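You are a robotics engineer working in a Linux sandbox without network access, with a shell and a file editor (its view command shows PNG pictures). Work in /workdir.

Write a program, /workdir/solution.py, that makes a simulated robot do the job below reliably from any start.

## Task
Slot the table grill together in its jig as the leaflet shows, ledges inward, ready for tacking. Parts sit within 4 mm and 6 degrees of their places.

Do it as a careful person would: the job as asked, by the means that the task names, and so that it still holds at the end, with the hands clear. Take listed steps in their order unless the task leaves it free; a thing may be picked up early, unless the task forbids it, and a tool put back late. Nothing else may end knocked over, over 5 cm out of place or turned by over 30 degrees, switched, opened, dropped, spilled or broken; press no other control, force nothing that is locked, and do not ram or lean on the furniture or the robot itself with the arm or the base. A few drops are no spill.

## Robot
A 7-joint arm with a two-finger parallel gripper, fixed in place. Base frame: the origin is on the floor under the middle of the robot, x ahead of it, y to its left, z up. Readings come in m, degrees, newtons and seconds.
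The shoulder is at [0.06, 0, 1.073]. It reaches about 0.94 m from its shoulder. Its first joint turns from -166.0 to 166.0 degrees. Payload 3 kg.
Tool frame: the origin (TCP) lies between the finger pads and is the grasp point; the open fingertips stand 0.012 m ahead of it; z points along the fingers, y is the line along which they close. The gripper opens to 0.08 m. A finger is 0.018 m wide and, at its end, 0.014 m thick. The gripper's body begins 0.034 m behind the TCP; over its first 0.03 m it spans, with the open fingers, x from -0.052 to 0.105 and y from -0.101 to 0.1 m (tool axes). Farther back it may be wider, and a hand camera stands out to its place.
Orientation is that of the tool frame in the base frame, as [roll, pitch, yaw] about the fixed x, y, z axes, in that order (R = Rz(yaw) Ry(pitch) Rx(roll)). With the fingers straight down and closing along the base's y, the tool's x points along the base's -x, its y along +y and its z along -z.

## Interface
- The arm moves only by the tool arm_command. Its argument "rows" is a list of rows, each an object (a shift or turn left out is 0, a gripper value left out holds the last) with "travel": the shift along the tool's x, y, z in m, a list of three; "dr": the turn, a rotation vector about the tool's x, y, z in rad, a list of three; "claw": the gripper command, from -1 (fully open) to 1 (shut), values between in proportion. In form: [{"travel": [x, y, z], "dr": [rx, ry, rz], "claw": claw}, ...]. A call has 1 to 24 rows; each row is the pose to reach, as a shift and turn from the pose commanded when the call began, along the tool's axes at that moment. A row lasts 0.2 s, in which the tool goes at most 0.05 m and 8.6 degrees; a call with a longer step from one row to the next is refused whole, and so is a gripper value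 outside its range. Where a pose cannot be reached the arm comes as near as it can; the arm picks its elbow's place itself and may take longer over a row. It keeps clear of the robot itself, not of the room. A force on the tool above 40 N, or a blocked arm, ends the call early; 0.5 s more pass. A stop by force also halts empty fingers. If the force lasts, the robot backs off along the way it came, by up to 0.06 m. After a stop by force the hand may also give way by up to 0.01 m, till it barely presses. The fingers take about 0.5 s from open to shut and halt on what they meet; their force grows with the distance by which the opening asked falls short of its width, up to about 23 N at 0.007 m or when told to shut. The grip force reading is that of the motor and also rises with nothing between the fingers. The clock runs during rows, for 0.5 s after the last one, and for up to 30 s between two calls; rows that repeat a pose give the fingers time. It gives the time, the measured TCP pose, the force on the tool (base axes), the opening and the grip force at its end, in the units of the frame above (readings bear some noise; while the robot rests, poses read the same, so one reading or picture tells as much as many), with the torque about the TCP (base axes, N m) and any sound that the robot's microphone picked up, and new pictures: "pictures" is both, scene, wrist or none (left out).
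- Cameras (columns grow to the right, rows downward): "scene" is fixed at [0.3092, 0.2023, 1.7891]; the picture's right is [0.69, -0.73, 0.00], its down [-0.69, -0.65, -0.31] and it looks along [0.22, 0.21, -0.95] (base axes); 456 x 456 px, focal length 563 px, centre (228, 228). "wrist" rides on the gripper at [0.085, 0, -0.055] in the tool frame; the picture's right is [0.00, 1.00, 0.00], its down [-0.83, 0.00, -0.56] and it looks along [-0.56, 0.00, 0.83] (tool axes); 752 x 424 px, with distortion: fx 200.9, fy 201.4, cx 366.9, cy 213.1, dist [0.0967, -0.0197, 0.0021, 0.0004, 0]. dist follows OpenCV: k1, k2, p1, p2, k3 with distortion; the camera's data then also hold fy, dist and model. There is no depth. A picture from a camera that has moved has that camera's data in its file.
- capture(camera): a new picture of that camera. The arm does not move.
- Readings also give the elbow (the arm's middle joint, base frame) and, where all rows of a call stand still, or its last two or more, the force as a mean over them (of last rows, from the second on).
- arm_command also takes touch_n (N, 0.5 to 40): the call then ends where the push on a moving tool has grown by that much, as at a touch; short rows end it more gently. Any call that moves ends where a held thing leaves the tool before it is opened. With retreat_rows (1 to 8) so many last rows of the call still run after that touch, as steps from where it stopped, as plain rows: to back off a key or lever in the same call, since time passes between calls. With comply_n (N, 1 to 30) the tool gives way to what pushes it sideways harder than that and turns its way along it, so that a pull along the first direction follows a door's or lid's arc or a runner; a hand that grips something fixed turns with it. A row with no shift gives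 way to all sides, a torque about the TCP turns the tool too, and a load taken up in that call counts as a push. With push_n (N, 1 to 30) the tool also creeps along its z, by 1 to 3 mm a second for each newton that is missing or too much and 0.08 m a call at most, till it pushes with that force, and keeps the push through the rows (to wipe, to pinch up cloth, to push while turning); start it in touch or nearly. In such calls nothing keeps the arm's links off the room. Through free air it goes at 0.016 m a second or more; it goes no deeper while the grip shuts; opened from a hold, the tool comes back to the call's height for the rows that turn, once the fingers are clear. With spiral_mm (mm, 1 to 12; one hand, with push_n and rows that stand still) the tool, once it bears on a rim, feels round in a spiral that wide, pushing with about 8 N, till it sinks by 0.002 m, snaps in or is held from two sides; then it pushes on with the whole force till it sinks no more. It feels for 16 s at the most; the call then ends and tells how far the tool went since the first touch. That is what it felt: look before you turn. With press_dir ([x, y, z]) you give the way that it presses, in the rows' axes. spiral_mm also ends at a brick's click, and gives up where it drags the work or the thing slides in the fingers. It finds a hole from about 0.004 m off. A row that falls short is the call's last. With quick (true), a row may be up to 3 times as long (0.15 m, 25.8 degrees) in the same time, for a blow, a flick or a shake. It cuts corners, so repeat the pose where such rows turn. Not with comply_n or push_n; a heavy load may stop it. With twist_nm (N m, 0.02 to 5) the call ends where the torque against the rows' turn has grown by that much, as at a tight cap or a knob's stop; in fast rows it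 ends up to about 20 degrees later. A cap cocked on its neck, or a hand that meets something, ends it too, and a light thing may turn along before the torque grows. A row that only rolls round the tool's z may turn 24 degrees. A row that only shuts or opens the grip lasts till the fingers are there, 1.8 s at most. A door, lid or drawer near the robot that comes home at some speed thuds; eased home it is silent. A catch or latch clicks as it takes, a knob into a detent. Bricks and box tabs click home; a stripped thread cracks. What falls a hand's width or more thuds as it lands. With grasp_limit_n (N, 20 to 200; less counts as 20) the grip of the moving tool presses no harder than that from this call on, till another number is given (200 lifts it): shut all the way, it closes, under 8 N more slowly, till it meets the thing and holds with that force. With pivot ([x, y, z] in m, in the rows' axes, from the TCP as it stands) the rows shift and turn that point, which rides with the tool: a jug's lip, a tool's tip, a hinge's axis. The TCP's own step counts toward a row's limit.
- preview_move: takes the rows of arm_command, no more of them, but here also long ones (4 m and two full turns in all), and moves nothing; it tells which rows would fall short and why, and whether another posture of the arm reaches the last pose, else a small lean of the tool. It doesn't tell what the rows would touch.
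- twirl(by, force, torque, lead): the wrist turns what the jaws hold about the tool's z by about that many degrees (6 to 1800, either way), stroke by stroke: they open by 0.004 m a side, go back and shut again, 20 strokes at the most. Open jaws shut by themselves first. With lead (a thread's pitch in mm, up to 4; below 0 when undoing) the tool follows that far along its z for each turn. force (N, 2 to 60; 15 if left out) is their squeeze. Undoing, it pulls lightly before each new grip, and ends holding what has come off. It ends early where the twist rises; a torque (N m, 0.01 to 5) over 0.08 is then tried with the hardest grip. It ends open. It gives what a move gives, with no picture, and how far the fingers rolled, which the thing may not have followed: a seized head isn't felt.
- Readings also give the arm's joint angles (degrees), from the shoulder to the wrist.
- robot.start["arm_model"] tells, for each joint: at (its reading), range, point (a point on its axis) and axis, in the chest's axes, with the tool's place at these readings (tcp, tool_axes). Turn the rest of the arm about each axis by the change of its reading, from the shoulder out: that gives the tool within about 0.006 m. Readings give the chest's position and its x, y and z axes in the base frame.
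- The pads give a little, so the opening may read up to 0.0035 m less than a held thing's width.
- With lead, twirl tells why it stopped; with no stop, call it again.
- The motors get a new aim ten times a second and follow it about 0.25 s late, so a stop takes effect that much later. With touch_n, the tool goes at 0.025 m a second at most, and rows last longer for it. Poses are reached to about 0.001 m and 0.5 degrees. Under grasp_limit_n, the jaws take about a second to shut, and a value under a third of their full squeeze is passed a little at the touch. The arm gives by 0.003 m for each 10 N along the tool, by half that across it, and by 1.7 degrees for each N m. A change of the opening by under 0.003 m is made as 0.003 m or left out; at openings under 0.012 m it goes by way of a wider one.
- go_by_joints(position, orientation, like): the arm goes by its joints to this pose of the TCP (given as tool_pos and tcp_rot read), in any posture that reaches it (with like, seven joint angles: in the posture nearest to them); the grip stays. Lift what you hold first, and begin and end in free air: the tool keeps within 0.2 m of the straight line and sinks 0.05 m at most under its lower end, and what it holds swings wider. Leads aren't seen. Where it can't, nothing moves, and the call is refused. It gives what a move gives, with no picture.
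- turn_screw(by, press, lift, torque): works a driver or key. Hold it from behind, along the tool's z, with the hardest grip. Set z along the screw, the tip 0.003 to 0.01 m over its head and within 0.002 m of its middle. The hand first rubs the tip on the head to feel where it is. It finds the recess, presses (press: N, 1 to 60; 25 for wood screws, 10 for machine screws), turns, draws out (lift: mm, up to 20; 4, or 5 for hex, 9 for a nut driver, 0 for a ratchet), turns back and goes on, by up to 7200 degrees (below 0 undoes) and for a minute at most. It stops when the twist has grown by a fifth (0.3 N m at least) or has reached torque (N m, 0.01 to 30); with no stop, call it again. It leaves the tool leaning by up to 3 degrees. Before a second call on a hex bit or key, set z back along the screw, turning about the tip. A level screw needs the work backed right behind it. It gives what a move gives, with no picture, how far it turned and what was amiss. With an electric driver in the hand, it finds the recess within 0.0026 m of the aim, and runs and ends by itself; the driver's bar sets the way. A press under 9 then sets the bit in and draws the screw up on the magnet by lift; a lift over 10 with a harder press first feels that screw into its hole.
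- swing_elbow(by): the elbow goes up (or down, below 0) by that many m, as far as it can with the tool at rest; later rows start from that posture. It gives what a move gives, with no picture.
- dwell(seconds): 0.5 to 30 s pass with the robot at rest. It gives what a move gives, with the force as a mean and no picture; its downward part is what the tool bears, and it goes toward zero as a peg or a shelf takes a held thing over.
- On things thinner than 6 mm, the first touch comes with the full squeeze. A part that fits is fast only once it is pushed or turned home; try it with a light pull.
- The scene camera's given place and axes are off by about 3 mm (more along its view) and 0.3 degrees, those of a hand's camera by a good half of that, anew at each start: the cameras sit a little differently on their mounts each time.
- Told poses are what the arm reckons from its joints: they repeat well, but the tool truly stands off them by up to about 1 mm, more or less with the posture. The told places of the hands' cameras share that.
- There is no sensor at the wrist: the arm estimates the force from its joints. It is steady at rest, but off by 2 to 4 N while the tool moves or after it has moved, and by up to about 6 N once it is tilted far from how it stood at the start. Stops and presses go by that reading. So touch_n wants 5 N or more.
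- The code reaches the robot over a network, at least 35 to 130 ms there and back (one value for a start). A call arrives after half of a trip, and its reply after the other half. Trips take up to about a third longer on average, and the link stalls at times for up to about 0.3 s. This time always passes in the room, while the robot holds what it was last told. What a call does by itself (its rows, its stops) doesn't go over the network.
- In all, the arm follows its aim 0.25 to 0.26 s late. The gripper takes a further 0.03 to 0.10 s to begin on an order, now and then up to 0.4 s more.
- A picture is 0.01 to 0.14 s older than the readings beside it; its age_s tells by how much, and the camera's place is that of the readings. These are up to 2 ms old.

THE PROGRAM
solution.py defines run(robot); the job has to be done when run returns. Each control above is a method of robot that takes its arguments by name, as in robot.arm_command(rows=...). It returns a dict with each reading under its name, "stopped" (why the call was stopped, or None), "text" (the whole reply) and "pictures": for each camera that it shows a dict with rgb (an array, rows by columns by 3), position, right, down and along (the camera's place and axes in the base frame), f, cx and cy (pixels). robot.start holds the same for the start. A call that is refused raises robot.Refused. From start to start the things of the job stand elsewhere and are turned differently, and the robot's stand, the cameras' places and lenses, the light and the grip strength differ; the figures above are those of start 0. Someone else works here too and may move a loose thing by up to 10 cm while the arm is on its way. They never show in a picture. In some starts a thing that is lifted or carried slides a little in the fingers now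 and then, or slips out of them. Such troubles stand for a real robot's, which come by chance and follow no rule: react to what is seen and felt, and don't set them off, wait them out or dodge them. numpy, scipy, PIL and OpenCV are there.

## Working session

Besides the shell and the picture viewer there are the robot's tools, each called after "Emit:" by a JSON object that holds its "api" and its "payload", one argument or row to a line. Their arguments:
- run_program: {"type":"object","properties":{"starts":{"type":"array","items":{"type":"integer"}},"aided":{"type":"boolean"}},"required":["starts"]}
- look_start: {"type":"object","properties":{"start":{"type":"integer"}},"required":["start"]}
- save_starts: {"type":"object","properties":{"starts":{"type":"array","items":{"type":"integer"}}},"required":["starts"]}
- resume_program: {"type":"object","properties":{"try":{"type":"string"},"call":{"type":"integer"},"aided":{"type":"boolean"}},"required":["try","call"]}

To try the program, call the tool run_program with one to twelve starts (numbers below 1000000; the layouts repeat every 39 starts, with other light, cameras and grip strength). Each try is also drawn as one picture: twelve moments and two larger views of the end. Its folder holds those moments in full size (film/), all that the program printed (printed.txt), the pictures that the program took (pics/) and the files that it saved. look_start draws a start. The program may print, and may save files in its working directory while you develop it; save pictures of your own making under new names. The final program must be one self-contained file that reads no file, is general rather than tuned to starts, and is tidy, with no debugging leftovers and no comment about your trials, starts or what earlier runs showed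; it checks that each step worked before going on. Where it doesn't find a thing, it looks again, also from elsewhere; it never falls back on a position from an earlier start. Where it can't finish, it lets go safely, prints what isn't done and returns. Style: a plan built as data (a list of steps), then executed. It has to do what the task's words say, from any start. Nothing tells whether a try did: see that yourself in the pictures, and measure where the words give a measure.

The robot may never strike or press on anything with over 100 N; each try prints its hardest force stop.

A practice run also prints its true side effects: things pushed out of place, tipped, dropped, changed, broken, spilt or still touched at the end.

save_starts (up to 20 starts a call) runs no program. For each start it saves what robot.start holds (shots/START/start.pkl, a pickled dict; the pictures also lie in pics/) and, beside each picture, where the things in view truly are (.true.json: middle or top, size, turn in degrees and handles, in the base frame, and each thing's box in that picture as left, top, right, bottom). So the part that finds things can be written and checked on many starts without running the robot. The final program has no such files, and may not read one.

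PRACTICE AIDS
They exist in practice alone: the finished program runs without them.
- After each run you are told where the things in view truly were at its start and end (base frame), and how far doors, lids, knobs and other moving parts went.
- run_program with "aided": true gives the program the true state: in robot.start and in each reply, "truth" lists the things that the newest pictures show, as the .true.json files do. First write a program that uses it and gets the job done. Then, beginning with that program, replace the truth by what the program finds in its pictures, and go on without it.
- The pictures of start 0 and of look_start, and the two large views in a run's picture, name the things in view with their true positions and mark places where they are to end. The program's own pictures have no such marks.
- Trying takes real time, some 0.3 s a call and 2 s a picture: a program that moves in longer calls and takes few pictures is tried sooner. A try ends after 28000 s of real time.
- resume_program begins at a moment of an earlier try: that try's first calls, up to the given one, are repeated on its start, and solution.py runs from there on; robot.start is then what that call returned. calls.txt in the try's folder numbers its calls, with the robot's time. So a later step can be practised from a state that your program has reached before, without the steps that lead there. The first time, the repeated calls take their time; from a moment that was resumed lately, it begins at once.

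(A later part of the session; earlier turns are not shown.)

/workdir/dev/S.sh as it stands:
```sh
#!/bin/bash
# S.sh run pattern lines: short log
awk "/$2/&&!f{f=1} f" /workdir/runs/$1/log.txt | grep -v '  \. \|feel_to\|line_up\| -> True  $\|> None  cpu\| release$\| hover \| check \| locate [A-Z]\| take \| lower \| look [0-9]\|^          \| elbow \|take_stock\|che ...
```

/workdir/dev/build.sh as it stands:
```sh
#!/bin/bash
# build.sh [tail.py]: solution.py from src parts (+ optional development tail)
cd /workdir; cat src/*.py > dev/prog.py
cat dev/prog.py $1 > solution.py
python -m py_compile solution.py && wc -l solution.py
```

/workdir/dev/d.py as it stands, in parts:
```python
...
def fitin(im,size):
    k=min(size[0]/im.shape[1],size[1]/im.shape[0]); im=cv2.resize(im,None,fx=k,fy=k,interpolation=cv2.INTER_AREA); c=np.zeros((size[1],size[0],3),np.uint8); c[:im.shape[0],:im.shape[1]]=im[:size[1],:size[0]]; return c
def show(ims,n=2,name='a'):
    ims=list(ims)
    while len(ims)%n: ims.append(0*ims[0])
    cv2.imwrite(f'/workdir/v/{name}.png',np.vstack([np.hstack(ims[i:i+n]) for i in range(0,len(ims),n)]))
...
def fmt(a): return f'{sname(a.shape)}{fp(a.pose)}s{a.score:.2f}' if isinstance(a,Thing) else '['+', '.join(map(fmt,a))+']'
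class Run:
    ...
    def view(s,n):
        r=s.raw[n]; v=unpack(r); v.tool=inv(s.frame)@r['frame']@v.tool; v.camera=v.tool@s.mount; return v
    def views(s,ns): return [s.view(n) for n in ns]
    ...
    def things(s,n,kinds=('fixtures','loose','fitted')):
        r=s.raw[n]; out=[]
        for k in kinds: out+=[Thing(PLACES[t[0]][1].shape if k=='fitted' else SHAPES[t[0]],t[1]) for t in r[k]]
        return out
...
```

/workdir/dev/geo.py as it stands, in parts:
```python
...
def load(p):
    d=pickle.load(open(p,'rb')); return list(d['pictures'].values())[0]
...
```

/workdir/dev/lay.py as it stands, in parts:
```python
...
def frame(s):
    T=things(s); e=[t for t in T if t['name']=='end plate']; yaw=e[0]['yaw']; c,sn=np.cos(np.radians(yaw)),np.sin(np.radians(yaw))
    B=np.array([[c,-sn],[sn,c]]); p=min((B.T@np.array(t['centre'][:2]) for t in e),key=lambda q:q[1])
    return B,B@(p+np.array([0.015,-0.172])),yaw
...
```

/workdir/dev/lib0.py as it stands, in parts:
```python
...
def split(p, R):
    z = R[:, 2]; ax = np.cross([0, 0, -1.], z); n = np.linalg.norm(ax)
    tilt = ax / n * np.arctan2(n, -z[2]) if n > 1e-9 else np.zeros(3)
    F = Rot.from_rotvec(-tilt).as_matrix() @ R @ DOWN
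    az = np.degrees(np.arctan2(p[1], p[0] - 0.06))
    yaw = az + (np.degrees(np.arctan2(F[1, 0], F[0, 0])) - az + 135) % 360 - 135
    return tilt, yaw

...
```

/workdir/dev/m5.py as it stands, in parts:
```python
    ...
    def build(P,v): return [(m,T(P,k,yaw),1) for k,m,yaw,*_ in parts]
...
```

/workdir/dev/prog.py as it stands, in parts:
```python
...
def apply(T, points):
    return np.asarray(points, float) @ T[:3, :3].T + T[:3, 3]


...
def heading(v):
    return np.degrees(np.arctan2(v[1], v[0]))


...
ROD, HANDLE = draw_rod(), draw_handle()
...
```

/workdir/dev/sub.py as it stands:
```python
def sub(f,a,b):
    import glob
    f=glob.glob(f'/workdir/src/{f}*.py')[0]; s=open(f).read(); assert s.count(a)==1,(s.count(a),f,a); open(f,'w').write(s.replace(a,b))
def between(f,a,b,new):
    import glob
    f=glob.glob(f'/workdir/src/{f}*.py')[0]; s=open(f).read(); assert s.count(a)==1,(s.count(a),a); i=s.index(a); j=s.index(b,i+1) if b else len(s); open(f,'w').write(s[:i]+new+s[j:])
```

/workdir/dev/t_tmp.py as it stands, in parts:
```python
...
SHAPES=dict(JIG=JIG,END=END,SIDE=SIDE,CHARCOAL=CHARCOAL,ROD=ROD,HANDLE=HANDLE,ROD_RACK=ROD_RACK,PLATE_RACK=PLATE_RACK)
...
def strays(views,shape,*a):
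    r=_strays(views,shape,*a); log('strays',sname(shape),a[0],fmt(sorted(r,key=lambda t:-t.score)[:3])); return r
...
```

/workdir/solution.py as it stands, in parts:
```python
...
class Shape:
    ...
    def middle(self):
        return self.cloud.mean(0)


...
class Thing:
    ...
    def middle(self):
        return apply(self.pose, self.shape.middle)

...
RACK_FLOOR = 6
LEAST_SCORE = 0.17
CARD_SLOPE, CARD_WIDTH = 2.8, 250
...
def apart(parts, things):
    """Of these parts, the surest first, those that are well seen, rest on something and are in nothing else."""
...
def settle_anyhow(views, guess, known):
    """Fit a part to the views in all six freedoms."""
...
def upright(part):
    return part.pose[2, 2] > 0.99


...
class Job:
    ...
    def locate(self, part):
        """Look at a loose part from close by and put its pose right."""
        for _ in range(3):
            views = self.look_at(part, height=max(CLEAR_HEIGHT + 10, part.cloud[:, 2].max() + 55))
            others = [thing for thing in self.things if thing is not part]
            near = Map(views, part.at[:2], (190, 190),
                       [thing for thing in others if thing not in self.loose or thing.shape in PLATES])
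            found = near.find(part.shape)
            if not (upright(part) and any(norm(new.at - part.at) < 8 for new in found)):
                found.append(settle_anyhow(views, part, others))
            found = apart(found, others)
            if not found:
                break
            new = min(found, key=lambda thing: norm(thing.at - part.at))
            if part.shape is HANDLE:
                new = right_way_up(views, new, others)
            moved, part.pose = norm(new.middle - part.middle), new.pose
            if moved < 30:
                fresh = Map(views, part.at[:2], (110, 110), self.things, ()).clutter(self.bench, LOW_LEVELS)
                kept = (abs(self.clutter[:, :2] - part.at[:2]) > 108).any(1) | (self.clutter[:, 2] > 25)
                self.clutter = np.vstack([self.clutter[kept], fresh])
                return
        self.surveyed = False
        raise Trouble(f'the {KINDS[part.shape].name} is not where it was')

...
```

```bash
cd /workdir; cat > dev/resume.py <<'E'
"""resume.py run view [extra tail] : build solution.py so that it goes on from that view of an earlier try"""
import sys,pickle,base64,zlib,subprocess,numpy as np
run,n=sys.argv[1],int(sys.argv[2]); d=pickle.load(open(f'/workdir/runs/{run}/views.pkl','rb')); r=d['views'][n]
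st={k:r[k] for k in ('frame','mount','fixtures','loose','fitted','lost')}
st.update(bench=d['bench'],clutter=np.float16(r['clutter']),first_clutter=np.float16(r['first_clutter']),surveyed='survey' not in r['stack'])
calls=[l.split() for l in open(f'/workdir/runs/{run}/calls.txt')]
call=min((c for c in calls if c[0].isdigit()),key=lambda c:abs(float(c[1])-r['t']))
tail=open('/workdir/dev/t_log.py').read()+f'''
import base64,zlib
_S=pickle.loads(zlib.decompress(base64.b64decode({base64.b64encode(zlib.compress(pickle.dumps(st)))!r})))
_init2=Job.__init__
def init2(j,*a):
    _init2(j,*a); T=lambda L:[Thing(SHAPES[t[0]],*t[1:]) for t in L]
    j.arm.frame,j.arm.mount,j.bench=_S['frame'],_S['mount'],_S['bench']; j.clutter,j.first_clutter=np.float64(_S['clutter']),np.float64(_S['first_clutter'])
    j.fixtures,j.loose,j.lost=T(_S['fixtures']),T(_S['loose']),T(_S['lost']); j.fitted={{j.places[i]:Thing(j.places[i].shape,P) for i,P in _S['fitted']}}
    j.measured=j.cleared=True; j.surveyed=_S['surveyed']
Job.__init__=init2
'''+''.join(open(f).read() if f.endswith('.py') else f+'\n' for f in sys.argv[3:])
open('/workdir/dev/t_tmp.py','w').write(tail); subprocess.run(['/workdir/dev/build.sh','dev/t_tmp.py']); print(run,'call',call,r['stack'])
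E
cat > dev/t_stop.py <<'E'

# stop once the number of fitted parts has grown
_chk=Job.check
def chk(j,*a):
    n=STATE.setdefault('n0',len(j.fitted)); r=_chk(j,*a)
    if len(j.fitted)>n: raise RuntimeError('ENOUGH')
    return r
Job.check=chk
E
cd dev; python - <<'E'
from sub import *
sub('60',"""            if not (upright(part) and any(norm(new.at - part.at) < 8 for new in found)):
                found.append(settle_anyhow(views, part, others))
            found = apart(found, others)
            if not found:
                break
            new = min(found, key=lambda thing: norm(thing.at - part.at))
""","""            if not (upright(part) and any(norm(new.at - part.at) < 8 for new in found)):
                found.append(settle_anyhow(views, part, others))
                if max(new.score for new in found) < SURE_SCORE:
                    found += strays(views, part.shape, part.middle[:2], (160, 160), others, self.first_clutter)
            found = apart(found, others)
            if not found:
                break
            new = max(found, key=lambda thing: min(thing.score, SURE_SCORE) - norm(thing.middle - part.middle) / 500)
""")
sub('30',"LEAST_SCORE = 0.17","LEAST_SCORE, SURE_SCORE = 0.17, 0.55")
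E
grep -n 'look' ../runs/020_start2/log.txt | tail -3 | cut -c1-100; python resume.py 020_start2 $(grep ' look [0-9]' ../runs/020_start2/log.txt | tail -1 | awk '{print $4}') t_stop.py
```

```text
310: 376.2 c171  look 53 tool(-109.0 -199.9 190.8 | 135.0 9.9 0.2) gap 80.1
334: 410.8 c173    look 54 tool(20.8 177.8 145.0 | 180.0 -0.3 0.1) gap 80.1
336: 413.7 c175    look 55 tool(-35.4 272.0 145.2 | -149.4 0.1 -0.1) gap 80.1
2251 solution.py
020_start2 call ['176', '413.7', 's', 'arm_command'] ['fit', 'take', 'locate']
```

Emit:
{"api": "resume_program", "payload": {
  "try": "020_start2",
  "call": 176,
  "aided": true
}}

```text
start 2: the program ran to its end; ended at 533 s after 42 calls; force stops 2, the hardest at 40 N; side effects: none; picture: runs/021_start2/film.png
truly, at the start (base frame, m): end plate middle [0.555, 0.099, 0.798], turned 0.0 degrees; side plate middle [0.555, 0.187, 0.778], turned 0.0 degrees; grill handle middle [0.385, -0.01, 0.752], turned 134.0 degrees; end plate middle [0.555, 0.056, 0.798], turned 0.0 degrees; side plate middle [0.555, 0.144, 0.778], turned 0.0 degrees; grill handle middle [0.402, -0.123, 0.752], turned 100.0 degrees; charcoal plate middle [0.606, -0.389, 0.754], turned -89.0 degrees; grill rod middle [0.519, -0.074, 0.753], turned -110.0 degrees; grill rod middle [0.45, -0.305, 0.76], turned 0.0 degrees; grill rod middle [0.45, -0.345, 0.76], turned 0.0 degrees; grill rod middle [0.444, -0.384, 0.76], turned 0.0 degrees; grill rod middle [0.713, -0.295, 0.745], turned -75.0 degrees
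truly, at the end (base frame, m): end plate middle [0.575, -0.036, 0.8], turned -180.0 degrees; side plate middle [0.516, -0.11, 0.82], turned -90.0 degrees; grill handle middle [0.385, -0.01, 0.752], turned 134.0 degrees; end plate middle [0.576, -0.184, 0.8], turned 0.0 degrees; side plate middle [0.636, -0.11, 0.82], turned 90.0 degrees; grill handle middle [0.392, -0.11, 0.752], turned -180.0 degrees; charcoal plate middle [0.606, -0.389, 0.754], turned -89.0 degrees; grill rod middle [0.449, -0.266, 0.76], turned 180.0 degrees; grill rod middle [0.45, -0.305, 0.76], turned 0.0 degrees; grill rod middle [0.45, -0.345, 0.76], turned 0.0 degrees; grill rod middle [0.444, -0.384, 0.76], turned 0.0 degrees; grill rod middle [0.713, -0.295, 0.745], turned -75.0 degrees; leaflet middle [0.888, -0.246, 0.873], turned -90.0 degrees; long mitred tube middle [0.61, -0.502, 0.75], turned 0.0 degrees; short mitred tube middle [0.435, -0.502, 0.75], turned 0.0 degrees
fit the near side plate: the fingers missed the side plate
.py", line 2229, in run
    try: _run(robot)
         ~~~~^^^^^^^
  File "solution.py", line 2142, in run
    left[0].action(job)
    ~~~~~~~~~~~~~~^^^^^
  File "solution.py", line 2124, in <lambda>
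    return Step(f'fit {name}', lambda job: job.fit(place), lambda job: place in job.fitted, 14)
                                           ~~~~~~~^^^^^^^
  File "solution.py", line 2182, in new
    try: r=old(self,*a,**k)
           ~~~^^^^^^^^^^^^^
  File "solution.py", line 2057, in fit
    self.check(place)
    ~~~~~~~~~~^^^^^^^
  File "solution.py", line 2249, in chk
    if len(j.fitted)>n: raise RuntimeError('ENOUGH')
                        ^^^^^^^^^^^^^^^^^^^^^^^^^^^^
RuntimeError: ENOUGH

time 532.8 cpu 42 views 8 calls 42
```

```bash
cd /workdir; grep -v 'look\|elbow\|locate\|feel_to\|line_up' runs/021_start2/log.txt | cut -c1-165 | head -52
```

```text
 413.7 c0   fit SIDE(-60.0 0.0 48.0 | 90.0 0.0 0.0)s0.00
 413.7 c0    take SIDE(-24.3 252.7 30.1 | -149.5 0.0 -90.0)s0.74 SIDE(-60.0 0.0 48.0 | 90.0 0.0 0.0)s0.00
 416.4 c1         . 7 tool(19.4 177.9 145.0 | 180.0 -0.0 -0.0) F [-1.7, 1.1, -0.7] gap 80.1 0.0N J [-16, 16, 23, 129, -11, 36, -164]
 419.4 c3         . 7 tool(-35.7 273.0 145.2 | -149.6 -0.1 0.1) F [-0.8, -3.8, 1.9] gap 80.1 0.1N J [-14, 12, 32, 135, -12, 33, -182]
 420.2 c4     plan_push SIDE(-24.5 252.6 30.1 | -149.6 0.0 -90.0)s0.74 room 27.00
 420.2 c4     plan_push -> [(-32.0 248.2 43.9 | -45.0 0.0 180.0), [-35.4  35.4   0. ], True]  cpu 6
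 420.2 c4     push SIDE(-24.5 252.6 30.1 | -149.6 0.0 -90.0)s0.74 (-32.0 248.2 43.9 | -45.0 0.0 180.0) [-35.4  35.4   0. ] True
 437.2 c5         . 18 tool(-32.2 248.5 66.0 | 134.7 -0.0 0.3) F [-0.1, -0.2, 1.3] gap 0.0 19.6N J [-2, 22, 16, 135, -16, 23, -106]
 439.3 c6         STOP stopped in row 7: the force on the tool passed its limit at 40 N (the readings are from after the stop) tool(-32.1 248.5 44.1 | 134.7 -0.0 0.3
 442.1 c7         . 11 tool(-66.6 283.6 43.4 | 134.8 0.2 0.3) F [4.7, -2.6, 6.7] gap 0.0 0.0N J [3, 24, 14, 138, -19, 19, -99]
 443.7 c8         . 5 tool(-67.7 283.7 71.2 | 134.7 0.1 0.3) F [0.5, -1.8, 0.1] gap 0.0 0.1N J [0, 19, 18, 140, -16, 22, -101]
 444.9 c9         . 2 tool(-67.4 284.2 132.4 | 134.7 -0.0 0.2) F [-0.8, -0.1, 0.5] gap 0.0 0.1N J [-3, 10, 23, 141, -8, 30, -107]
 445.6 c10        . 1 tool(-66.4 283.3 135.3 | 134.7 -0.0 0.3) F [-0.4, 0.3, 1.2] gap 0.0 0.1N J [-3, 9, 23, 140, -7, 30, -107]
 448.7 c11        . 10 tool(-14.8 212.2 145.5 | -179.7 -0.2 0.1) F [-0.7, -1.1, 2.8] gap 79.6 0.0N J [-14, 12, 25, 135, -9, 34, -161]
 451.6 c13        . 7 tool(-70.9 306.7 145.6 | -149.6 -0.3 -0.0) F [1.1, -1.6, 1.0] gap 79.6 0.0N J [-11, 9, 34, 139, -10, 32, -179]
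 452.4 c14     strays SIDE [-42.8 260.1] [SIDE(-48.8 279.6 30.2 | -153.9 0.0 -90.0)s0.72, SIDE(-57.3 361.1 0.3 | -0.2 -0.2 0.1)s0.24, SIDE(-93.2 361.3 3.9 | -0.4 -2.
 452.4 c14    plan_push SIDE(-48.8 279.6 30.2 | -153.9 0.0 -90.0)s0.74 room 12.69
 452.4 c14    pick SIDE(-48.8 279.6 30.2 | -153.9 0.0 -90.0)s0.74 G(-25.6 -3.1 45.0 | 0.0 30.0 63.0) o52 w3 a63 c12.7
 468.6 c15        . 13 tool(-7.2 225.4 81.2 | 176.1 -0.0 -27.0) F [-3.3, 1.3, 0.2] gap 52.5 0.1N J [-31, 27, 39, 134, 27, 21, -197]
 469.4 c16        . 1 tool(-8.1 226.0 82.2 | 176.1 0.1 -26.9) F [-2.8, 0.2, 0.6] gap 52.5 0.1N J [-32, 27, 40, 135, 25, 21, -196]
 472.6 c17        . 13 tool(-6.6 250.4 34.0 | 176.1 0.1 -26.9) F [-1.8, -1.5, 0.8] gap 52.5 0.0N J [-29, 37, 38, 132, 19, 13, -191]
 473.4 c18        STOP stopped in row 1: the force on the tool passed its limit at 40 N (the readings are from after the stop) tool(-6.7 251.9 34.1 | 176.2 0.1 -27.6
 475.8 c19        . 9 tool(-13.0 254.2 63.1 | 176.1 -0.0 -27.1) F [0.7, -0.8, -1.7] gap 38.9 0.0N J [-32, 32, 42, 135, 20, 16, -190]
 477.0 c20        . 2 tool(-13.0 254.2 63.1 | 176.1 -0.0 -27.1) F [0.2, -0.5, -0.7] gap 52.0 0.0N J [-31, 32, 42, 135, 20, 16, -190]
 477.0 c20    pick !! Trouble the fingers missed the side plate
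 477.0 c20   take !! Trouble the fingers missed the side plate
 477.0 c20  fit !! Trouble the fingers missed the side plate
 477.0 c20  fit SIDE(-60.0 0.0 48.0 | 90.0 0.0 0.0)s0.00
 477.0 c20   take SIDE(-48.8 279.6 30.2 | -153.9 0.0 -90.0)s0.74 SIDE(-60.0 0.0 48.0 | 90.0 0.0 0.0)s0.00
 478.2 c21        . 2 tool(-13.3 254.2 135.0 | 176.0 0.1 -27.1) F [-1.3, -1.1, 1.0] gap 52.0 0.1N J [-38, 20, 49, 136, 25, 25, -190]
 480.6 c22        . 8 tool(-10.4 201.0 145.9 | 179.8 0.2 0.2) F [-1.8, -1.4, 1.8] gap 80.1 0.0N J [-19, 13, 29, 134, -11, 34, -160]
 483.3 c24        . 6 tool(-59.4 299.8 145.9 | -153.9 0.1 0.2) F [0.8, -2.0, 1.3] gap 80.1 0.0N J [-15, 11, 37, 138, -13, 33, -174]
 484.1 c25     strays SIDE [-34.7 251. ] [SIDE(-54.4 292.1 30.3 | -147.1 0.0 -90.0)s0.72, SIDE(-19.3 237.5 30.3 | -147.1 0.0 90.0)s0.33, SIDE(-103.7 223.0 150.2 | -8
 484.1 c25    plan_push SIDE(-54.4 292.1 30.3 | -147.1 0.0 -90.0)s0.74 room 11.48
 484.1 c25    pick SIDE(-54.4 292.1 30.3 | -147.1 0.0 -90.0)s0.74 G(8.0 -3.1 42.7 | 0.0 15.0 63.0) o52 w3 a63 c11.0
 499.3 c26        . 9 tool(-30.6 228.5 82.7 | -162.0 0.1 -26.8) F [-2.4, -1.9, 2.2] gap 52.0 0.0N J [-44, 33, 50, 133, 1, 31, -197]
 502.5 c27        . 13 tool(-37.9 251.8 33.6 | -162.0 0.2 -26.8) F [-1.1, -1.5, 1.8] gap 52.0 0.1N J [-41, 42, 46, 133, -9, 24, -189]
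 503.7 c28        . 2 tool(-37.4 254.5 42.5 | -161.8 0.4 -28.5) F [-4.9, 6.9, 22.3] gap 19.7 25.1N J [-43, 42, 48, 133, -8, 25, -190]
 506.3 c29        . 10 tool(-51.4 272.5 64.6 | -162.2 0.1 -27.0) F [-2.8, -1.6, -2.5] gap 2.9 24.9N J [-43, 38, 52, 136, -7, 25, -187]
 506.3 c29   take -> None  cpu 13
 506.3 c29   put SIDE(-60.0 0.0 48.0 | 90.0 0.0 0.0)s0.00 65 <bound method Job.mesh_side_plate of <<run_path>.Job object at 0x7fb9aa4b6270>>
 506.3 c29    hover SIDE(-60.0 0.0 48.0 | 90.0 0.0 0.0)s0.00 65
 512.1 c30        . 24 tool(-55.3 166.5 193.0 | 90.2 7.6 0.0) F [-0.7, 0.5, -2.7] gap 2.9 24.7N J [-27, -1, 36, 142, -10, 40, -73]
 514.5 c31        . 9 tool(-60.1 5.6 191.5 | 90.2 7.6 0.0) F [0.5, 0.1, -0.9] gap 2.9 25.1N J [-35, -1, 24, 143, -11, 36, -92]
 515.3 c32     read_grip -> None SIDE(-3.5 -0.0 36.1 | -180.0 16.5 -180.0)s0.00 true-seen [-0.5  0.   0.6] tilt 9 
 515.3 c32    hover -> (-60.0 0.0 48.0 | 90.0 0.0 0.0)  
 515.3 c32    mesh_side_plate (-60.0 0.0 48.0 | 90.0 0.0 0.0)
 518.0 c33         . 6 tool(-60.7 6.4 154.0 | 90.0 16.5 -0.1) F [-0.7, -1.0, -0.5] gap 2.9 25.0N J [-34, 4, 23, 144, -34, 33, -71]
 518.7 c34         . 1 tool(-60.0 7.0 153.7 | 90.0 16.5 -0.1) F [-0.5, -2.0, -1.1] gap 2.9 25.0N J [-34, 4, 23, 144, -34, 33, -71]
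 518.7 c34     lower (-60.0 0.0 72.0 | 90.0 0.0 0.0) [ 0.5  0.3 -0.3]
 522.9 c35          . 18 tool(-59.6 6.4 107.8 | 90.0 16.5 -0.1) F [0.6, 1.0, 1.5] gap 2.9 24.3N J [-32, 12, 20, 142, -44, 29, -62]
 523.7 c36         . 1 tool(-59.4 6.2 106.0 | 90.0 16.5 -0.1) F [0.8, 0.1, -0.6] gap 2.9 25.4N J [-32, 12, 20, 142, -45, 29, -62]
```

```bash
cd /workdir; dev/S.sh 020_start1 'DROP' 48 | cut -c1-175
```

```text
 511.1 c191    DROP ['END', 0] (-5.0 -20.4 52.2 | 0.0 0.0 -0.0)
 564.1 c223   strays END [ -2.9 -44.6] [END(70.3 16.3 10.3 | 174.5 -0.1 -79.9)s0.76, END(70.3 16.3 10.3 | 174.5 -0.1 -79.9)s0.76, END(70.3 16.3 10.3 | 174.5 -0.1 -79.9)s0.76]
 564.1 c223 fit END(0.0 -80.0 8.0 | 0.0 0.0 0.0)s0.00
 600.4 c227   pick END(70.0 16.2 10.0 | 174.5 -0.1 -80.0)s0.76 G(36.0 -7.1 103.3 | 0.0 0.0 50.0) o20 w3 a50 c11.8
 613.7 c232   pick !! Trouble the fingers missed the end plate
 613.7 c232 fit END(0.0 -80.0 8.0 | 0.0 0.0 0.0)s0.00
 672.4 c262   strays END [70.  16.2] [END(80.5 32.6 7.6 | -10.0 3.9 79.2)s0.71, END(80.5 32.7 7.7 | 170.0 -3.9 -79.2)s0.69, END(80.6 32.6 7.5 | -10.0 3.8 79.0)s0.64]
 672.4 c262 fit END(0.0 -80.0 8.0 | 0.0 0.0 0.0)s0.00
 709.3 c266   pick END(80.7 32.3 7.2 | -10.0 3.8 79.0)s0.71 G(-33.4 5.8 95.2 | 0.0 -15.0 -57.0) o31 w3 a57 c11.9
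 731.4 c272  put END(0.0 -80.0 8.0 | 0.0 0.0 0.0)s0.00 14 None
 736.5 c274    read_grip -> None END(-5.2 0.0 107.6 | -180.0 -11.8 -180.0)s0.00 true-seen [-15.9  -0.7  -1.2] tilt 6 
 741.9 c277        STOP r 8: touch tool(-26.4 -80.3 118.9 | 0.0 -11.5 -0.0) F [0.0, 0.3, -1.9] gap 2.9 []
 744.9 c280        STOP r 4: touch tool(-26.9 -78.5 118.8 | 0.0 -12.0 -0.1) F [1.5, -1.0, -4.4] gap 2.9 []
 748.2 c283        STOP r 4: touch tool(-26.4 -79.2 118.7 | -0.1 -11.7 0.1) F [0.6, -1.2, -3.0] gap 2.9 []
 751.4 c286        STOP r 5: touch tool(-26.1 -79.4 118.7 | -0.1 -11.6 0.1) F [0.2, 0.2, -3.6] gap 2.9 []
 754.8 c289        STOP r 5: touch tool(-28.4 -79.3 118.8 | -0.1 -11.9 0.1) F [1.6, -1.3, -3.6] gap 2.9 []
 758.0 c292        STOP r 5: touch tool(-25.8 -78.5 118.5 | 0.0 -11.9 -0.1) F [2.5, -1.1, -4.2] gap 2.9 []
 761.3 c295        STOP r 5: touch tool(-27.5 -80.1 118.6 | -0.1 -11.9 0.1) F [-0.5, -1.0, -2.4] gap 2.9 []
 764.5 c298        STOP r 5: touch tool(-25.9 -80.2 118.4 | -0.1 -11.9 0.2) F [1.1, -1.3, -1.8] gap 2.9 []
 767.8 c301        STOP r 5: touch tool(-28.7 -78.0 118.1 | 0.0 -11.2 -0.3) F [0.5, -2.9, -3.1] gap 2.9 []
 770.8 c303    read_grip -> None END(7.7 0.0 103.8 | -180.0 -15.3 -180.0)s0.00 true-seen [-25.3  -1.5   2.7] tilt 8 
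 775.3 c305        STOP r 8: touch tool(-19.5 -80.2 120.0 | 0.1 -15.7 -0.1) F [0.9, -0.6, -3.5] gap 2.9 []
 778.5 c308        STOP r 5: touch tool(-19.6 -78.8 119.8 | 0.0 -15.3 0.3) F [-0.2, -1.0, -2.1] gap 2.9 []
 781.7 c311        STOP r 4: touch tool(-20.3 -80.5 119.8 | 0.1 -15.2 -0.0) F [0.8, -0.2, -3.7] gap 2.9 []
 784.9 c314        STOP r 5: touch tool(-18.4 -80.7 119.2 | 0.1 -15.2 -0.0) F [0.5, 0.2, -3.1] gap 2.9 []
 788.1 c317        STOP r 5: touch tool(-22.1 -79.8 119.2 | -0.4 -15.4 -0.1) F [0.0, -2.1, -2.7] gap 2.9 []
 791.4 c320        STOP r 5: touch tool(-18.3 -78.4 118.7 | 0.1 -15.2 -0.1) F [1.0, -0.4, -3.0] gap 2.9 []
 794.6 c323        STOP r 5: touch tool(-21.6 -81.2 118.6 | 0.1 -15.1 -0.1) F [0.2, -0.7, -3.1] gap 2.9 []
 797.8 c326        STOP r 4: touch tool(-18.0 -81.9 118.8 | 0.1 -15.6 -0.1) F [1.3, -0.8, -3.7] gap 2.9 []
 800.9 c329        STOP r 4: touch tool(-21.5 -78.3 118.8 | -0.4 -15.5 0.2) F [0.4, -0.3, -1.6] gap 2.9 []
 803.9 c331    read_grip -> None END(22.3 0.0 97.7 | -180.0 -27.3 -180.0)s0.00 true-seen [-26.3  -1.    6.3] tilt 8 
 808.0 c333        STOP r 4: touch tool(-25.9 -80.7 121.6 | -0.1 -27.0 0.1) F [-0.1, -1.5, -4.0] gap 2.9 []
 811.2 c336        STOP r 4: touch tool(-25.7 -78.5 121.5 | 0.0 -27.4 -0.0) F [1.0, -1.7, -4.4] gap 2.9 []
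 814.4 c339        STOP r 5: touch tool(-24.7 -81.5 121.6 | 0.0 -27.4 0.1) F [0.6, -2.0, -3.1] gap 2.9 []
 817.6 c342        STOP r 4: touch tool(-23.4 -79.1 121.4 | 0.0 -27.1 0.1) F [0.4, 0.0, -3.2] gap 2.9 []
 820.8 c345        STOP r 4: touch tool(-26.1 -81.1 121.6 | 0.0 -27.1 0.1) F [0.9, -1.7, -4.0] gap 2.9 []
 824.0 c348        STOP r 5: touch tool(-24.4 -78.1 121.5 | -0.3 -27.5 -0.2) F [-0.8, -1.1, -4.0] gap 2.9 []
 827.1 c351        STOP r 4: touch tool(-26.0 -81.2 121.6 | 0.0 -27.3 0.1) F [1.0, -1.6, -3.3] gap 2.9 []
 830.6 c354        STOP r 5: touch tool(-23.6 -81.4 121.3 | 0.0 -27.4 0.1) F [0.7, -1.6, -4.1] gap 2.9 []
 833.8 c357        STOP r 5: touch tool(-26.3 -78.9 121.5 | 0.0 -27.4 0.1) F [-1.5, 0.0, -1.7] gap 2.9 []
 833.8 c357 lay_aside
 833.8 c357  put END(-20.1 160.2 6.0 | 0.0 0.0 0.0)s0.00 22
 839.3 c359    read_grip -> None END(23.0 0.0 99.1 | -180.0 -28.8 -180.0)s0.00 true-seen [-24.4  -0.8   5.6] tilt 18 
 845.9 c363        STOP r 10: touch tool(-46.9 161.4 113.4 | 0.1 -28.4 -0.4) F [0.5, -0.8, -4.3] gap 2.9 []
 849.1 c366        STOP r 5: touch tool(-47.5 161.4 113.3 | -0.3 -28.8 0.4) F [0.0, -0.5, -4.0] gap 2.9 []
 852.4 c369        STOP r 5: touch tool(-48.1 159.2 113.2 | -0.1 -28.9 -0.1) F [0.4, -0.4, -2.9] gap 2.9 []
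 855.6 c372        STOP r 5: touch tool(-45.9 160.2 113.3 | -0.1 -28.9 -0.1) F [0.9, -0.8, -5.8] gap 2.9 []
 858.9 c375        STOP r 5: touch tool(-49.5 160.5 113.2 | 0.4 -28.6 -0.1) F [1.7, -2.3, -3.2] gap 2.9 []
```

```bash
cd /workdir; dev/S.sh 020_start1 'lay_aside !!' 400 | grep -v 'STOP r [0-9]*: touch' | cut -c1-175 | head -30; dev/S.sh 020_start3 'pick ROD' 400 | grep -v 'STOP r [0-9]*: touch\|read_grip\| put ' | cut -c1-215 | sed -n '1,24p'
```

```text
 277.0 c105  lay_aside !! Slipped the part slipped out of the fingers
 334.8 c138   strays ROD [ 90.9 -31.3] [ROD(109.7 -14.4 12.8 | 124.2 -5.4 0.0)s0.98, ROD(109.7 -14.3 12.9 | 124.1 -5.3 0.0)s0.98, ROD(109.6 -14.1 12.8 | -55.9 5.2 0.0)s0.98]
 334.8 c138 clear_jig
 373.9 c142   pick ROD(109.7 -14.9 15.6 | 124.4 -7.6 0.0)s0.98 G(36.5 0.0 2.7 | 0.0 10.0 0.0) o22 w9.2 a0 c2.1
 386.5 c145  lay_aside
 386.5 c145   put ROD(-125.3 -155.5 20.9 | 0.0 -0.0 0.2)s0.00 8
 395.7 c148     read_grip -> None ROD(35.1 0.0 9.2 | 180.0 10.0 180.0)s0.00 true-seen [ 1.  -1.1  4.6] tilt 147 
 397.3 c149        STOP r 1: the held thing left the tool tool(-88.7 -155.5 38.7 | 0.2 9.9 0.2) F [0.3, -0.8, 0.6] gap 0.0 []
 397.3 c149  lay_aside !! Slipped the part slipped out of the fingers
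 454.4 c182   strays ROD [-124.8 -155.6] [ROD(-125.5 -155.5 20.3 | -0.1 0.1 0.0)s1.00, ROD(-125.4 -155.5 20.3 | -0.1 0.1 0.0)s1.00, ROD(-125.4 -155.5 20.3 | -0.1 0.1 0.0)s1.00
 454.4 c182 clear_jig
 454.4 c182 fit END(0.0 -80.0 8.0 | 0.0 0.0 0.0)s0.00
 492.2 c186   pick END(-20.4 160.3 6.8 | -0.0 0.2 0.1)s0.75 G(0.0 0.0 84.0 | 0.0 0.0 0.0) o16 w3 a0 c0.0
 507.5 c190  put END(0.0 -80.0 8.0 | 0.0 0.0 0.0)s0.00 14 None
 511.1 c191    DROP ['END', 0] (-5.0 -20.4 52.2 | 0.0 0.0 -0.0)
 564.1 c223   strays END [ -2.9 -44.6] [END(70.3 16.3 10.3 | 174.5 -0.1 -79.9)s0.76, END(70.3 16.3 10.3 | 174.5 -0.1 -79.9)s0.76, END(70.3 16.3 10.3 | 174.5 -0.1 -79.9)s0.76]
 564.1 c223 fit END(0.0 -80.0 8.0 | 0.0 0.0 0.0)s0.00
 600.4 c227   pick END(70.0 16.2 10.0 | 174.5 -0.1 -80.0)s0.76 G(36.0 -7.1 103.3 | 0.0 0.0 50.0) o20 w3 a50 c11.8
 613.7 c232   pick !! Trouble the fingers missed the end plate
 613.7 c232 fit END(0.0 -80.0 8.0 | 0.0 0.0 0.0)s0.00
 672.4 c262   strays END [70.  16.2] [END(80.5 32.6 7.6 | -10.0 3.9 79.2)s0.71, END(80.5 32.7 7.7 | 170.0 -3.9 -79.2)s0.69, END(80.6 32.6 7.5 | -10.0 3.8 79.0)s0.64]
 672.4 c262 fit END(0.0 -80.0 8.0 | 0.0 0.0 0.0)s0.00
 709.3 c266   pick END(80.7 32.3 7.2 | -10.0 3.8 79.0)s0.71 G(-33.4 5.8 95.2 | 0.0 -15.0 -57.0) o31 w3 a57 c11.9
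 731.4 c272  put END(0.0 -80.0 8.0 | 0.0 0.0 0.0)s0.00 14 None
 736.5 c274    read_grip -> None END(-5.2 0.0 107.6 | -180.0 -11.8 -180.0)s0.00 true-seen [-15.9  -0.7  -1.2] tilt 6 
 770.8 c303    read_grip -> None END(7.7 0.0 103.8 | -180.0 -15.3 -180.0)s0.00 true-seen [-25.3  -1.5   2.7] tilt 8 
 803.9 c331    read_grip -> None END(22.3 0.0 97.7 | -180.0 -27.3 -180.0)s0.00 true-seen [-26.3  -1.    6.3] tilt 8 
 833.8 c357 lay_aside
 833.8 c357  put END(-20.1 160.2 6.0 | 0.0 0.0 0.0)s0.00 22
 839.3 c359    read_grip -> None END(23.0 0.0 99.1 | -180.0 -28.8 -180.0)s0.00 true-seen [-24.4  -0.8   5.6] tilt 18 
 110.7 c40    pick ROD(-27.3 -82.8 13.0 | 39.6 -0.5 0.0)s1.00 G(12.0 0.0 9.5 | 0.0 0.0 0.0) o22 w9.2 a0 c2.9
 120.9 c44   lay_aside
 131.7 c50  fit END(0.0 -80.0 8.0 | 0.0 0.0 0.0)s0.00
 141.7 c55    pick END(-20.0 159.6 7.2 | -0.1 -0.0 -0.1)s0.68 G(0.0 0.0 84.0 | 0.0 0.0 0.0) o16 w3 a0 c0.0
 166.6 c68  fit END(0.0 80.0 8.0 | 180.0 0.0 0.0)s0.00
 173.8 c72    pick END(-20.3 202.3 6.9 | -0.1 0.1 -0.2)s0.51 G(0.0 0.0 84.0 | 180.0 0.0 0.0) o16 w3 a0 c0.1
 194.8 c78     DROP ['END', 1] (-13.3 162.2 59.0 | -149.3 0.0 -0.1)
 246.9 c111   strays END [-13.2 160.3] [END(-32.6 159.3 31.8 | -149.2 2.1 -93.8)s0.79, END(-32.6 159.3 31.8 | -149.2 2.1 -93.8)s0.79, END(-32.6 159.3 31.7 | -149.2 2.1 -93.7)s0.79]
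 246.9 c111 fit END(0.0 80.0 8.0 | 180.0 0.0 0.0)s0.00
 283.5 c115   pick END(-32.5 159.2 31.5 | -149.2 2.3 -93.7)s0.79 G(1.9 -8.5 88.1 | 180.0 15.0 -63.0) o29 w3 a63 c14.0
 312.3 c122   pick !! Trouble the fingers missed the end plate
 312.3 c122 fit END(0.0 80.0 8.0 | 180.0 0.0 0.0)s0.00
 365.7 c151   strays END [-32.5 159.2] [END(-80.4 172.4 5.2 | -133.2 -2.0 -70.0)s0.71, END(-80.4 172.4 5.3 | 46.8 2.0 70.0)s0.58, END(-80.4 172.4 5.2 | 46.8 2.0 69.9)s0.57]
 365.7 c151 fit END(0.0 80.0 8.0 | 180.0 0.0 0.0)s0.00
 402.5 c155   pick END(-80.4 172.3 4.7 | -133.2 -1.9 -70.1)s0.71 G(36.0 -1.9 93.3 | 180.0 0.0 -40.0) o26 w3 a40 c7.8
 445.0 c178 fit SIDE(60.0 0.0 48.0 | 90.0 0.0 0.0)s0.00
 452.5 c182   pick SIDE(-19.9 253.4 6.9 | -0.1 0.0 -0.1)s0.65 G(0.0 0.0 44.0 | 0.0 0.0 0.0) o16 w3 a0 c0.0
 470.4 c189   mesh_side_plate (60.0 0.0 48.0 | 90.0 0.0 0.0)
 480.8 c195   mesh_side_plate -> [ 0.4 -0.5  0.3]  
 489.2 c200 fit SIDE(-60.0 0.0 48.0 | 90.0 0.0 0.0)s0.00
 497.7 c205   pick SIDE(-20.3 296.5 6.8 | -0.0 0.1 0.1)s0.51 G(0.0 0.0 44.0 | 0.0 0.0 0.0) o16 w3 a0 c0.0
 521.2 c213   mesh_side_plate (-60.0 0.0 48.0 | 90.0 0.0 0.0)
 529.0 c217   mesh_side_plate -> [-0.4 -0.  -0.8]  
 537.0 c222 fit CHARCOAL(0.0 0.0 53.0 | 90.0 0.0 0.0)s0.00
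```

```bash
cd /workdir; awk '$1>900' runs/020_start1/log.txt | grep -v '  \. \|feel_to\|line_up\| -> True  $\|> None  cpu\| release$\| hover \| check \| locate [A-Z]\| take \| lower \| look [0-9]\|^          \| elbow \|take_stock\|check_grill\| survey$\|plan_push [A-Z]\|OK $\|: touch\|read_grip\| put \|take !!\|fit !!' | cut -c1-170 | head -24; echo;  awk '$1>600' runs/020_start3/log.txt | grep 'STOP.*left\|strays' | cut -c1-230 | head -8; grep -A14 'truly, at the end' runs/020_start3/printed.txt | head -3 | cut -c1-300
```

```text
 938.6 c443 lay_aside !! Trouble the end plate would not go down
 938.6 c443 lay_aside
1010.1 c501  set_down (-93.6 44.4 11.1 | 97.7 17.3 -42.3)
1031.0 c509   release !! Trouble the arm does not reach that far
1031.0 c509  set_down !! Trouble the arm does not reach that far
1031.0 c509 lay_aside !! Trouble the arm does not reach that far
1031.0 c509 fit END(0.0 -80.0 8.0 | 0.0 0.0 0.0)s0.00
1039.6 c513   pick END(-20.2 203.2 6.9 | -0.0 0.1 0.2)s0.68 G(0.0 0.0 84.0 | 0.0 0.0 0.0) o16 w3 a0 c0.0
1071.2 c526 fit END(0.0 80.0 8.0 | 180.0 0.0 0.0)s0.00
1114.2 c550   strays END (-10, -90) [END(-72.4 58.3 22.7 | 92.0 -0.3 -101.5)s0.69, END(-72.4 58.3 22.7 | -88.0 0.3 101.4)s0.56, END(-72.2 58.3 22.3 | -87.9 0.2 100.6)s0.5
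1114.2 c550 fit END(0.0 80.0 8.0 | 180.0 0.0 0.0)s0.00
1150.8 c554   pick END(-72.6 58.3 22.8 | 91.9 -0.0 -101.4)s0.69 G(56.1 -8.5 6.9 | 0.0 -15.0 117.0) o29 w3 a63 c14.0
1176.0 c560   pick !! Trouble the fingers missed the end plate
1176.0 c560 fit END(0.0 80.0 8.0 | 180.0 0.0 0.0)s0.00
1183.3 c565   locate !! Trouble the end plate is not where it was
1231.0 c589   strays END [-72.6  58.3] [END(-107.0 58.3 22.5 | 107.6 -0.2 -101.3)s0.70, END(-106.8 58.4 21.6 | 107.7 -0.7 -100.1)s0.58, END(-106.9 58.3 22.4 | -72.5 0.2 1
1231.0 c589 fit END(0.0 80.0 8.0 | 180.0 0.0 0.0)s0.00
1267.5 c593   pick END(-107.2 58.4 22.5 | 107.5 -0.1 -101.4)s0.70 G(56.1 -8.5 6.9 | 180.0 15.0 -117.0) o29 w3 a63 c14.0
1285.9 c598   pick !! Trouble the fingers missed the end plate
1285.9 c598 fit END(0.0 80.0 8.0 | 180.0 0.0 0.0)s0.00
1303.2 c607   locate !! Trouble the end plate is not where it was
1350.0 c631   strays END [ 14.4 206.4] [END(110.1 305.5 166.0 | 93.3 -1.2 115.4)s0.36, END(125.7 259.7 158.9 | 89.6 0.6 115.5)s0.36, END(109.2 290.1 166.6 | 85.0 2.8 115.
1350.0 c631   strays END (-10, -90) [END(-122.9 60.1 22.3 | 129.6 -0.2 -101.2)s0.70, END(-122.9 60.1 22.3 | 129.7 -0.2 -101.1)s0.69, END(-123.0 60.0 23.1 | -50.4 0.1 101.
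1350.0 c631 fit END(0.0 80.0 8.0 | 180.0 0.0 0.0)s0.00

 651.4 c283   strays ROD [-103.9 -172.4] [ROD(-121.7 -204.6 23.0 | -10.3 -2.6 0.0)s1.00, ROD(-121.8 -204.6 23.2 | 169.7 2.8 0.0)s1.00, ROD(-121.6 -204.6 23.2 | -10.3 -2.8 0.0)s1.00]
 840.8 c369   strays ROD [7.1 0.4] [ROD(88.1 -0.1 120.3 | -0.6 -19.6 -0.0)s0.17, ROD(74.4 0.4 114.9 | -0.1 -20.9 0.0)s0.15, ROD(82.3 2.0 115.6 | 1.0 -17.5 0.0)s0.15]
 840.8 c369   strays ROD (-10, -90) [ROD(87.8 3.1 116.2 | 1.7 -18.4 0.0)s0.16, ROD(76.2 0.4 115.6 | -0.1 -20.4 -0.0)s0.15, ROD(75.2 0.5 115.2 | -0.9 -20.6 -0.0)s0.15]
 892.5 c379       STOP stopped in row 6: the held thing left the tool tool(-129.7 -200.0 64.7 | -0.3 0.1 2.0) F [1.0, -0.1, -1.8] gap 0.0 []
 953.5 c416   strays ROD [-106.  -200.1] [ROD(-123.3 -234.0 20.4 | 178.9 0.0 0.0)s1.00, ROD(-123.1 -234.0 20.4 | 178.9 0.1 0.0)s1.00, ROD(-123.2 -234.0 20.4 | 178.9 0.1 0.0)s1.00]
 953.5 c416   strays ROD (-10, -90) [ROD(-123.3 -234.0 20.4 | 178.9 0.0 0.0)s1.00, ROD(-123.1 -234.0 20.4 | 178.9 0.1 0.0)s1.00, ROD(-123.3 -234.1 20.1 | -1.1 0.0 -0.0)s1.00]
1112.5 c493   strays ROD [-106.  -200.1] [ROD(-255.0 -204.8 11.5 | 90.5 5.0 0.0)s0.17, ROD(-255.7 -183.3 5.9 | -89.8 0.7 0.0)s0.17, ROD(-75.0 -0.3 99.6 | -2.0 -11.9 -0.0)s0.15]
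1112.5 c493   strays ROD [-2.9 -3.8] [ROD(-72.3 -0.6 102.2 | -0.1 -4.0 0.0)s0.16, ROD(83.4 -0.1 114.5 | 1.4 -0.5 0.0)s0.15, ROD(63.5 0.2 111.6 | -1.6 -19.2 0.0)s0.14]
```

```bash
cd /workdir; cat > dev/a_.py <<'E'
from d import *
r=Run('020_start3')
def tr(n): return [(np.round(apply(inv(r.frame),np.array(t['centre'])*1000)).tolist(),t.get('tilt'),t.get('yaw')) for t in r.raw[n]['truth'] or [] if t['name']=='grill rod']
a=[i for i,x in enumerate(r.raw) if 760<x['t']<841]; b=[i for i,x in enumerate(r.raw) if 1030<x['t']<1113]
print(a,b); print(tr(a[3])); print(tr(b[3])); print(heading(r.frame[:3,0]), [fmt(t) for t in r.things(b[3],['fitted']) if t.shape is ROD])
show([fitin(r.view(n).rgb[:400,120:630,::-1].copy(),(510,400)) for n in a[1:7:2]+b[1:7:2]],3)
E
rm -f v/a.png; cd dev; python a_.py; awk '$1>740 && $1<800' ../runs/020_start3/log.txt | grep -v '  \. \|look \|feel_to' | cut -c1-150 | head -14
```

```text
[102, 103, 104, 105, 106, 107, 108, 109, 110, 111, 112, 113, 114, 115, 116, 117, 118, 119, 120, 121] [148, 149, 150, 151, 152, 153, 154, 155, 156, 157, 158, 159, 160, 161, 162, 163, 164, 165, 166, 167, 168, 169, 170]
[([2.0, -30.0, 109.0], 0, -180.0), ([-122.0, -206.0, 23.0], 3, 170.0), ([-124.0, -236.0, 20.0], 0, 0.0), ([14.0, -1.0, 92.0], 21, 180.0), ([2.0, -58.0, 109.0], 0, 180.0)]
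[([2.0, -30.0, 109.0], 0, -180.0), ([-1.0, -6.0, 113.0], 4, 175.0), ([2.0, 27.0, 109.0], 22, 0.0), ([14.0, -1.0, 92.0], 21, 180.0), ([2.0, -58.0, 109.0], 0, -180.0)]
-0.026596624177816174 ['ROD(0.5 -55.6 109.9 | -0.7 0.7 0.0)s0.00', 'ROD(0.5 -28.1 108.9 | -0.1 -0.2 0.0)s0.00', 'ROD(-2.5 -0.3 109.0 | -0.7 -0.0 0.0)s0.00', 'ROD(0.5 28.5 109.0 | -0.2 -0.0 0.0)s0.00']
 740.8 c312   release
 743.7 c314  put -> True  
 743.7 c314  check ROD(0.0 -28.0 109.0 | 0.0 0.0 0.0)s0.00
 745.8 c316   inspect ROD(0.0 -28.0 109.0 | 0.0 0.0 0.0)s0.00 [v99] -> ROD(0.7 -27.3 109.0 | -0.2 -0.0 -0.0)s0.99 OK 
 745.8 c316  check -> True  
 745.8 c316 fit -> None  cpu 6
 745.8 c316 fit ROD(0.0 0.0 109.0 | 0.0 0.0 0.0)s0.00
 745.8 c316  take ROD(-82.6 -360.0 5.4 | 119.3 0.0 -0.0)s1.00 ROD(0.0 0.0 109.0 | 0.0 0.0 0.0)s0.00
 745.8 c316   locate ROD(-82.6 -360.0 5.4 | 119.3 0.0 -0.0)s1.00
 754.3 c320   pick ROD(-82.1 -361.1 6.1 | 119.3 0.2 0.0)s1.00 G(12.0 0.0 7.9 | 0.0 0.0 0.0) o22 w9.2 a0 c1.3
 767.1 c324  take -> None  cpu 4
 767.1 c324  put ROD(0.0 0.0 109.0 | 0.0 0.0 0.0)s0.00 10 None
 767.1 c324   hover ROD(0.0 0.0 109.0 | 0.0 0.0 0.0)s0.00 10
 775.8 c327    read_grip -> None ROD(3.1 -0.0 6.2 | -180.0 0.1 -180.0)s0.00 true-seen [-22.4  -1.2   0.9] tilt 1 
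```

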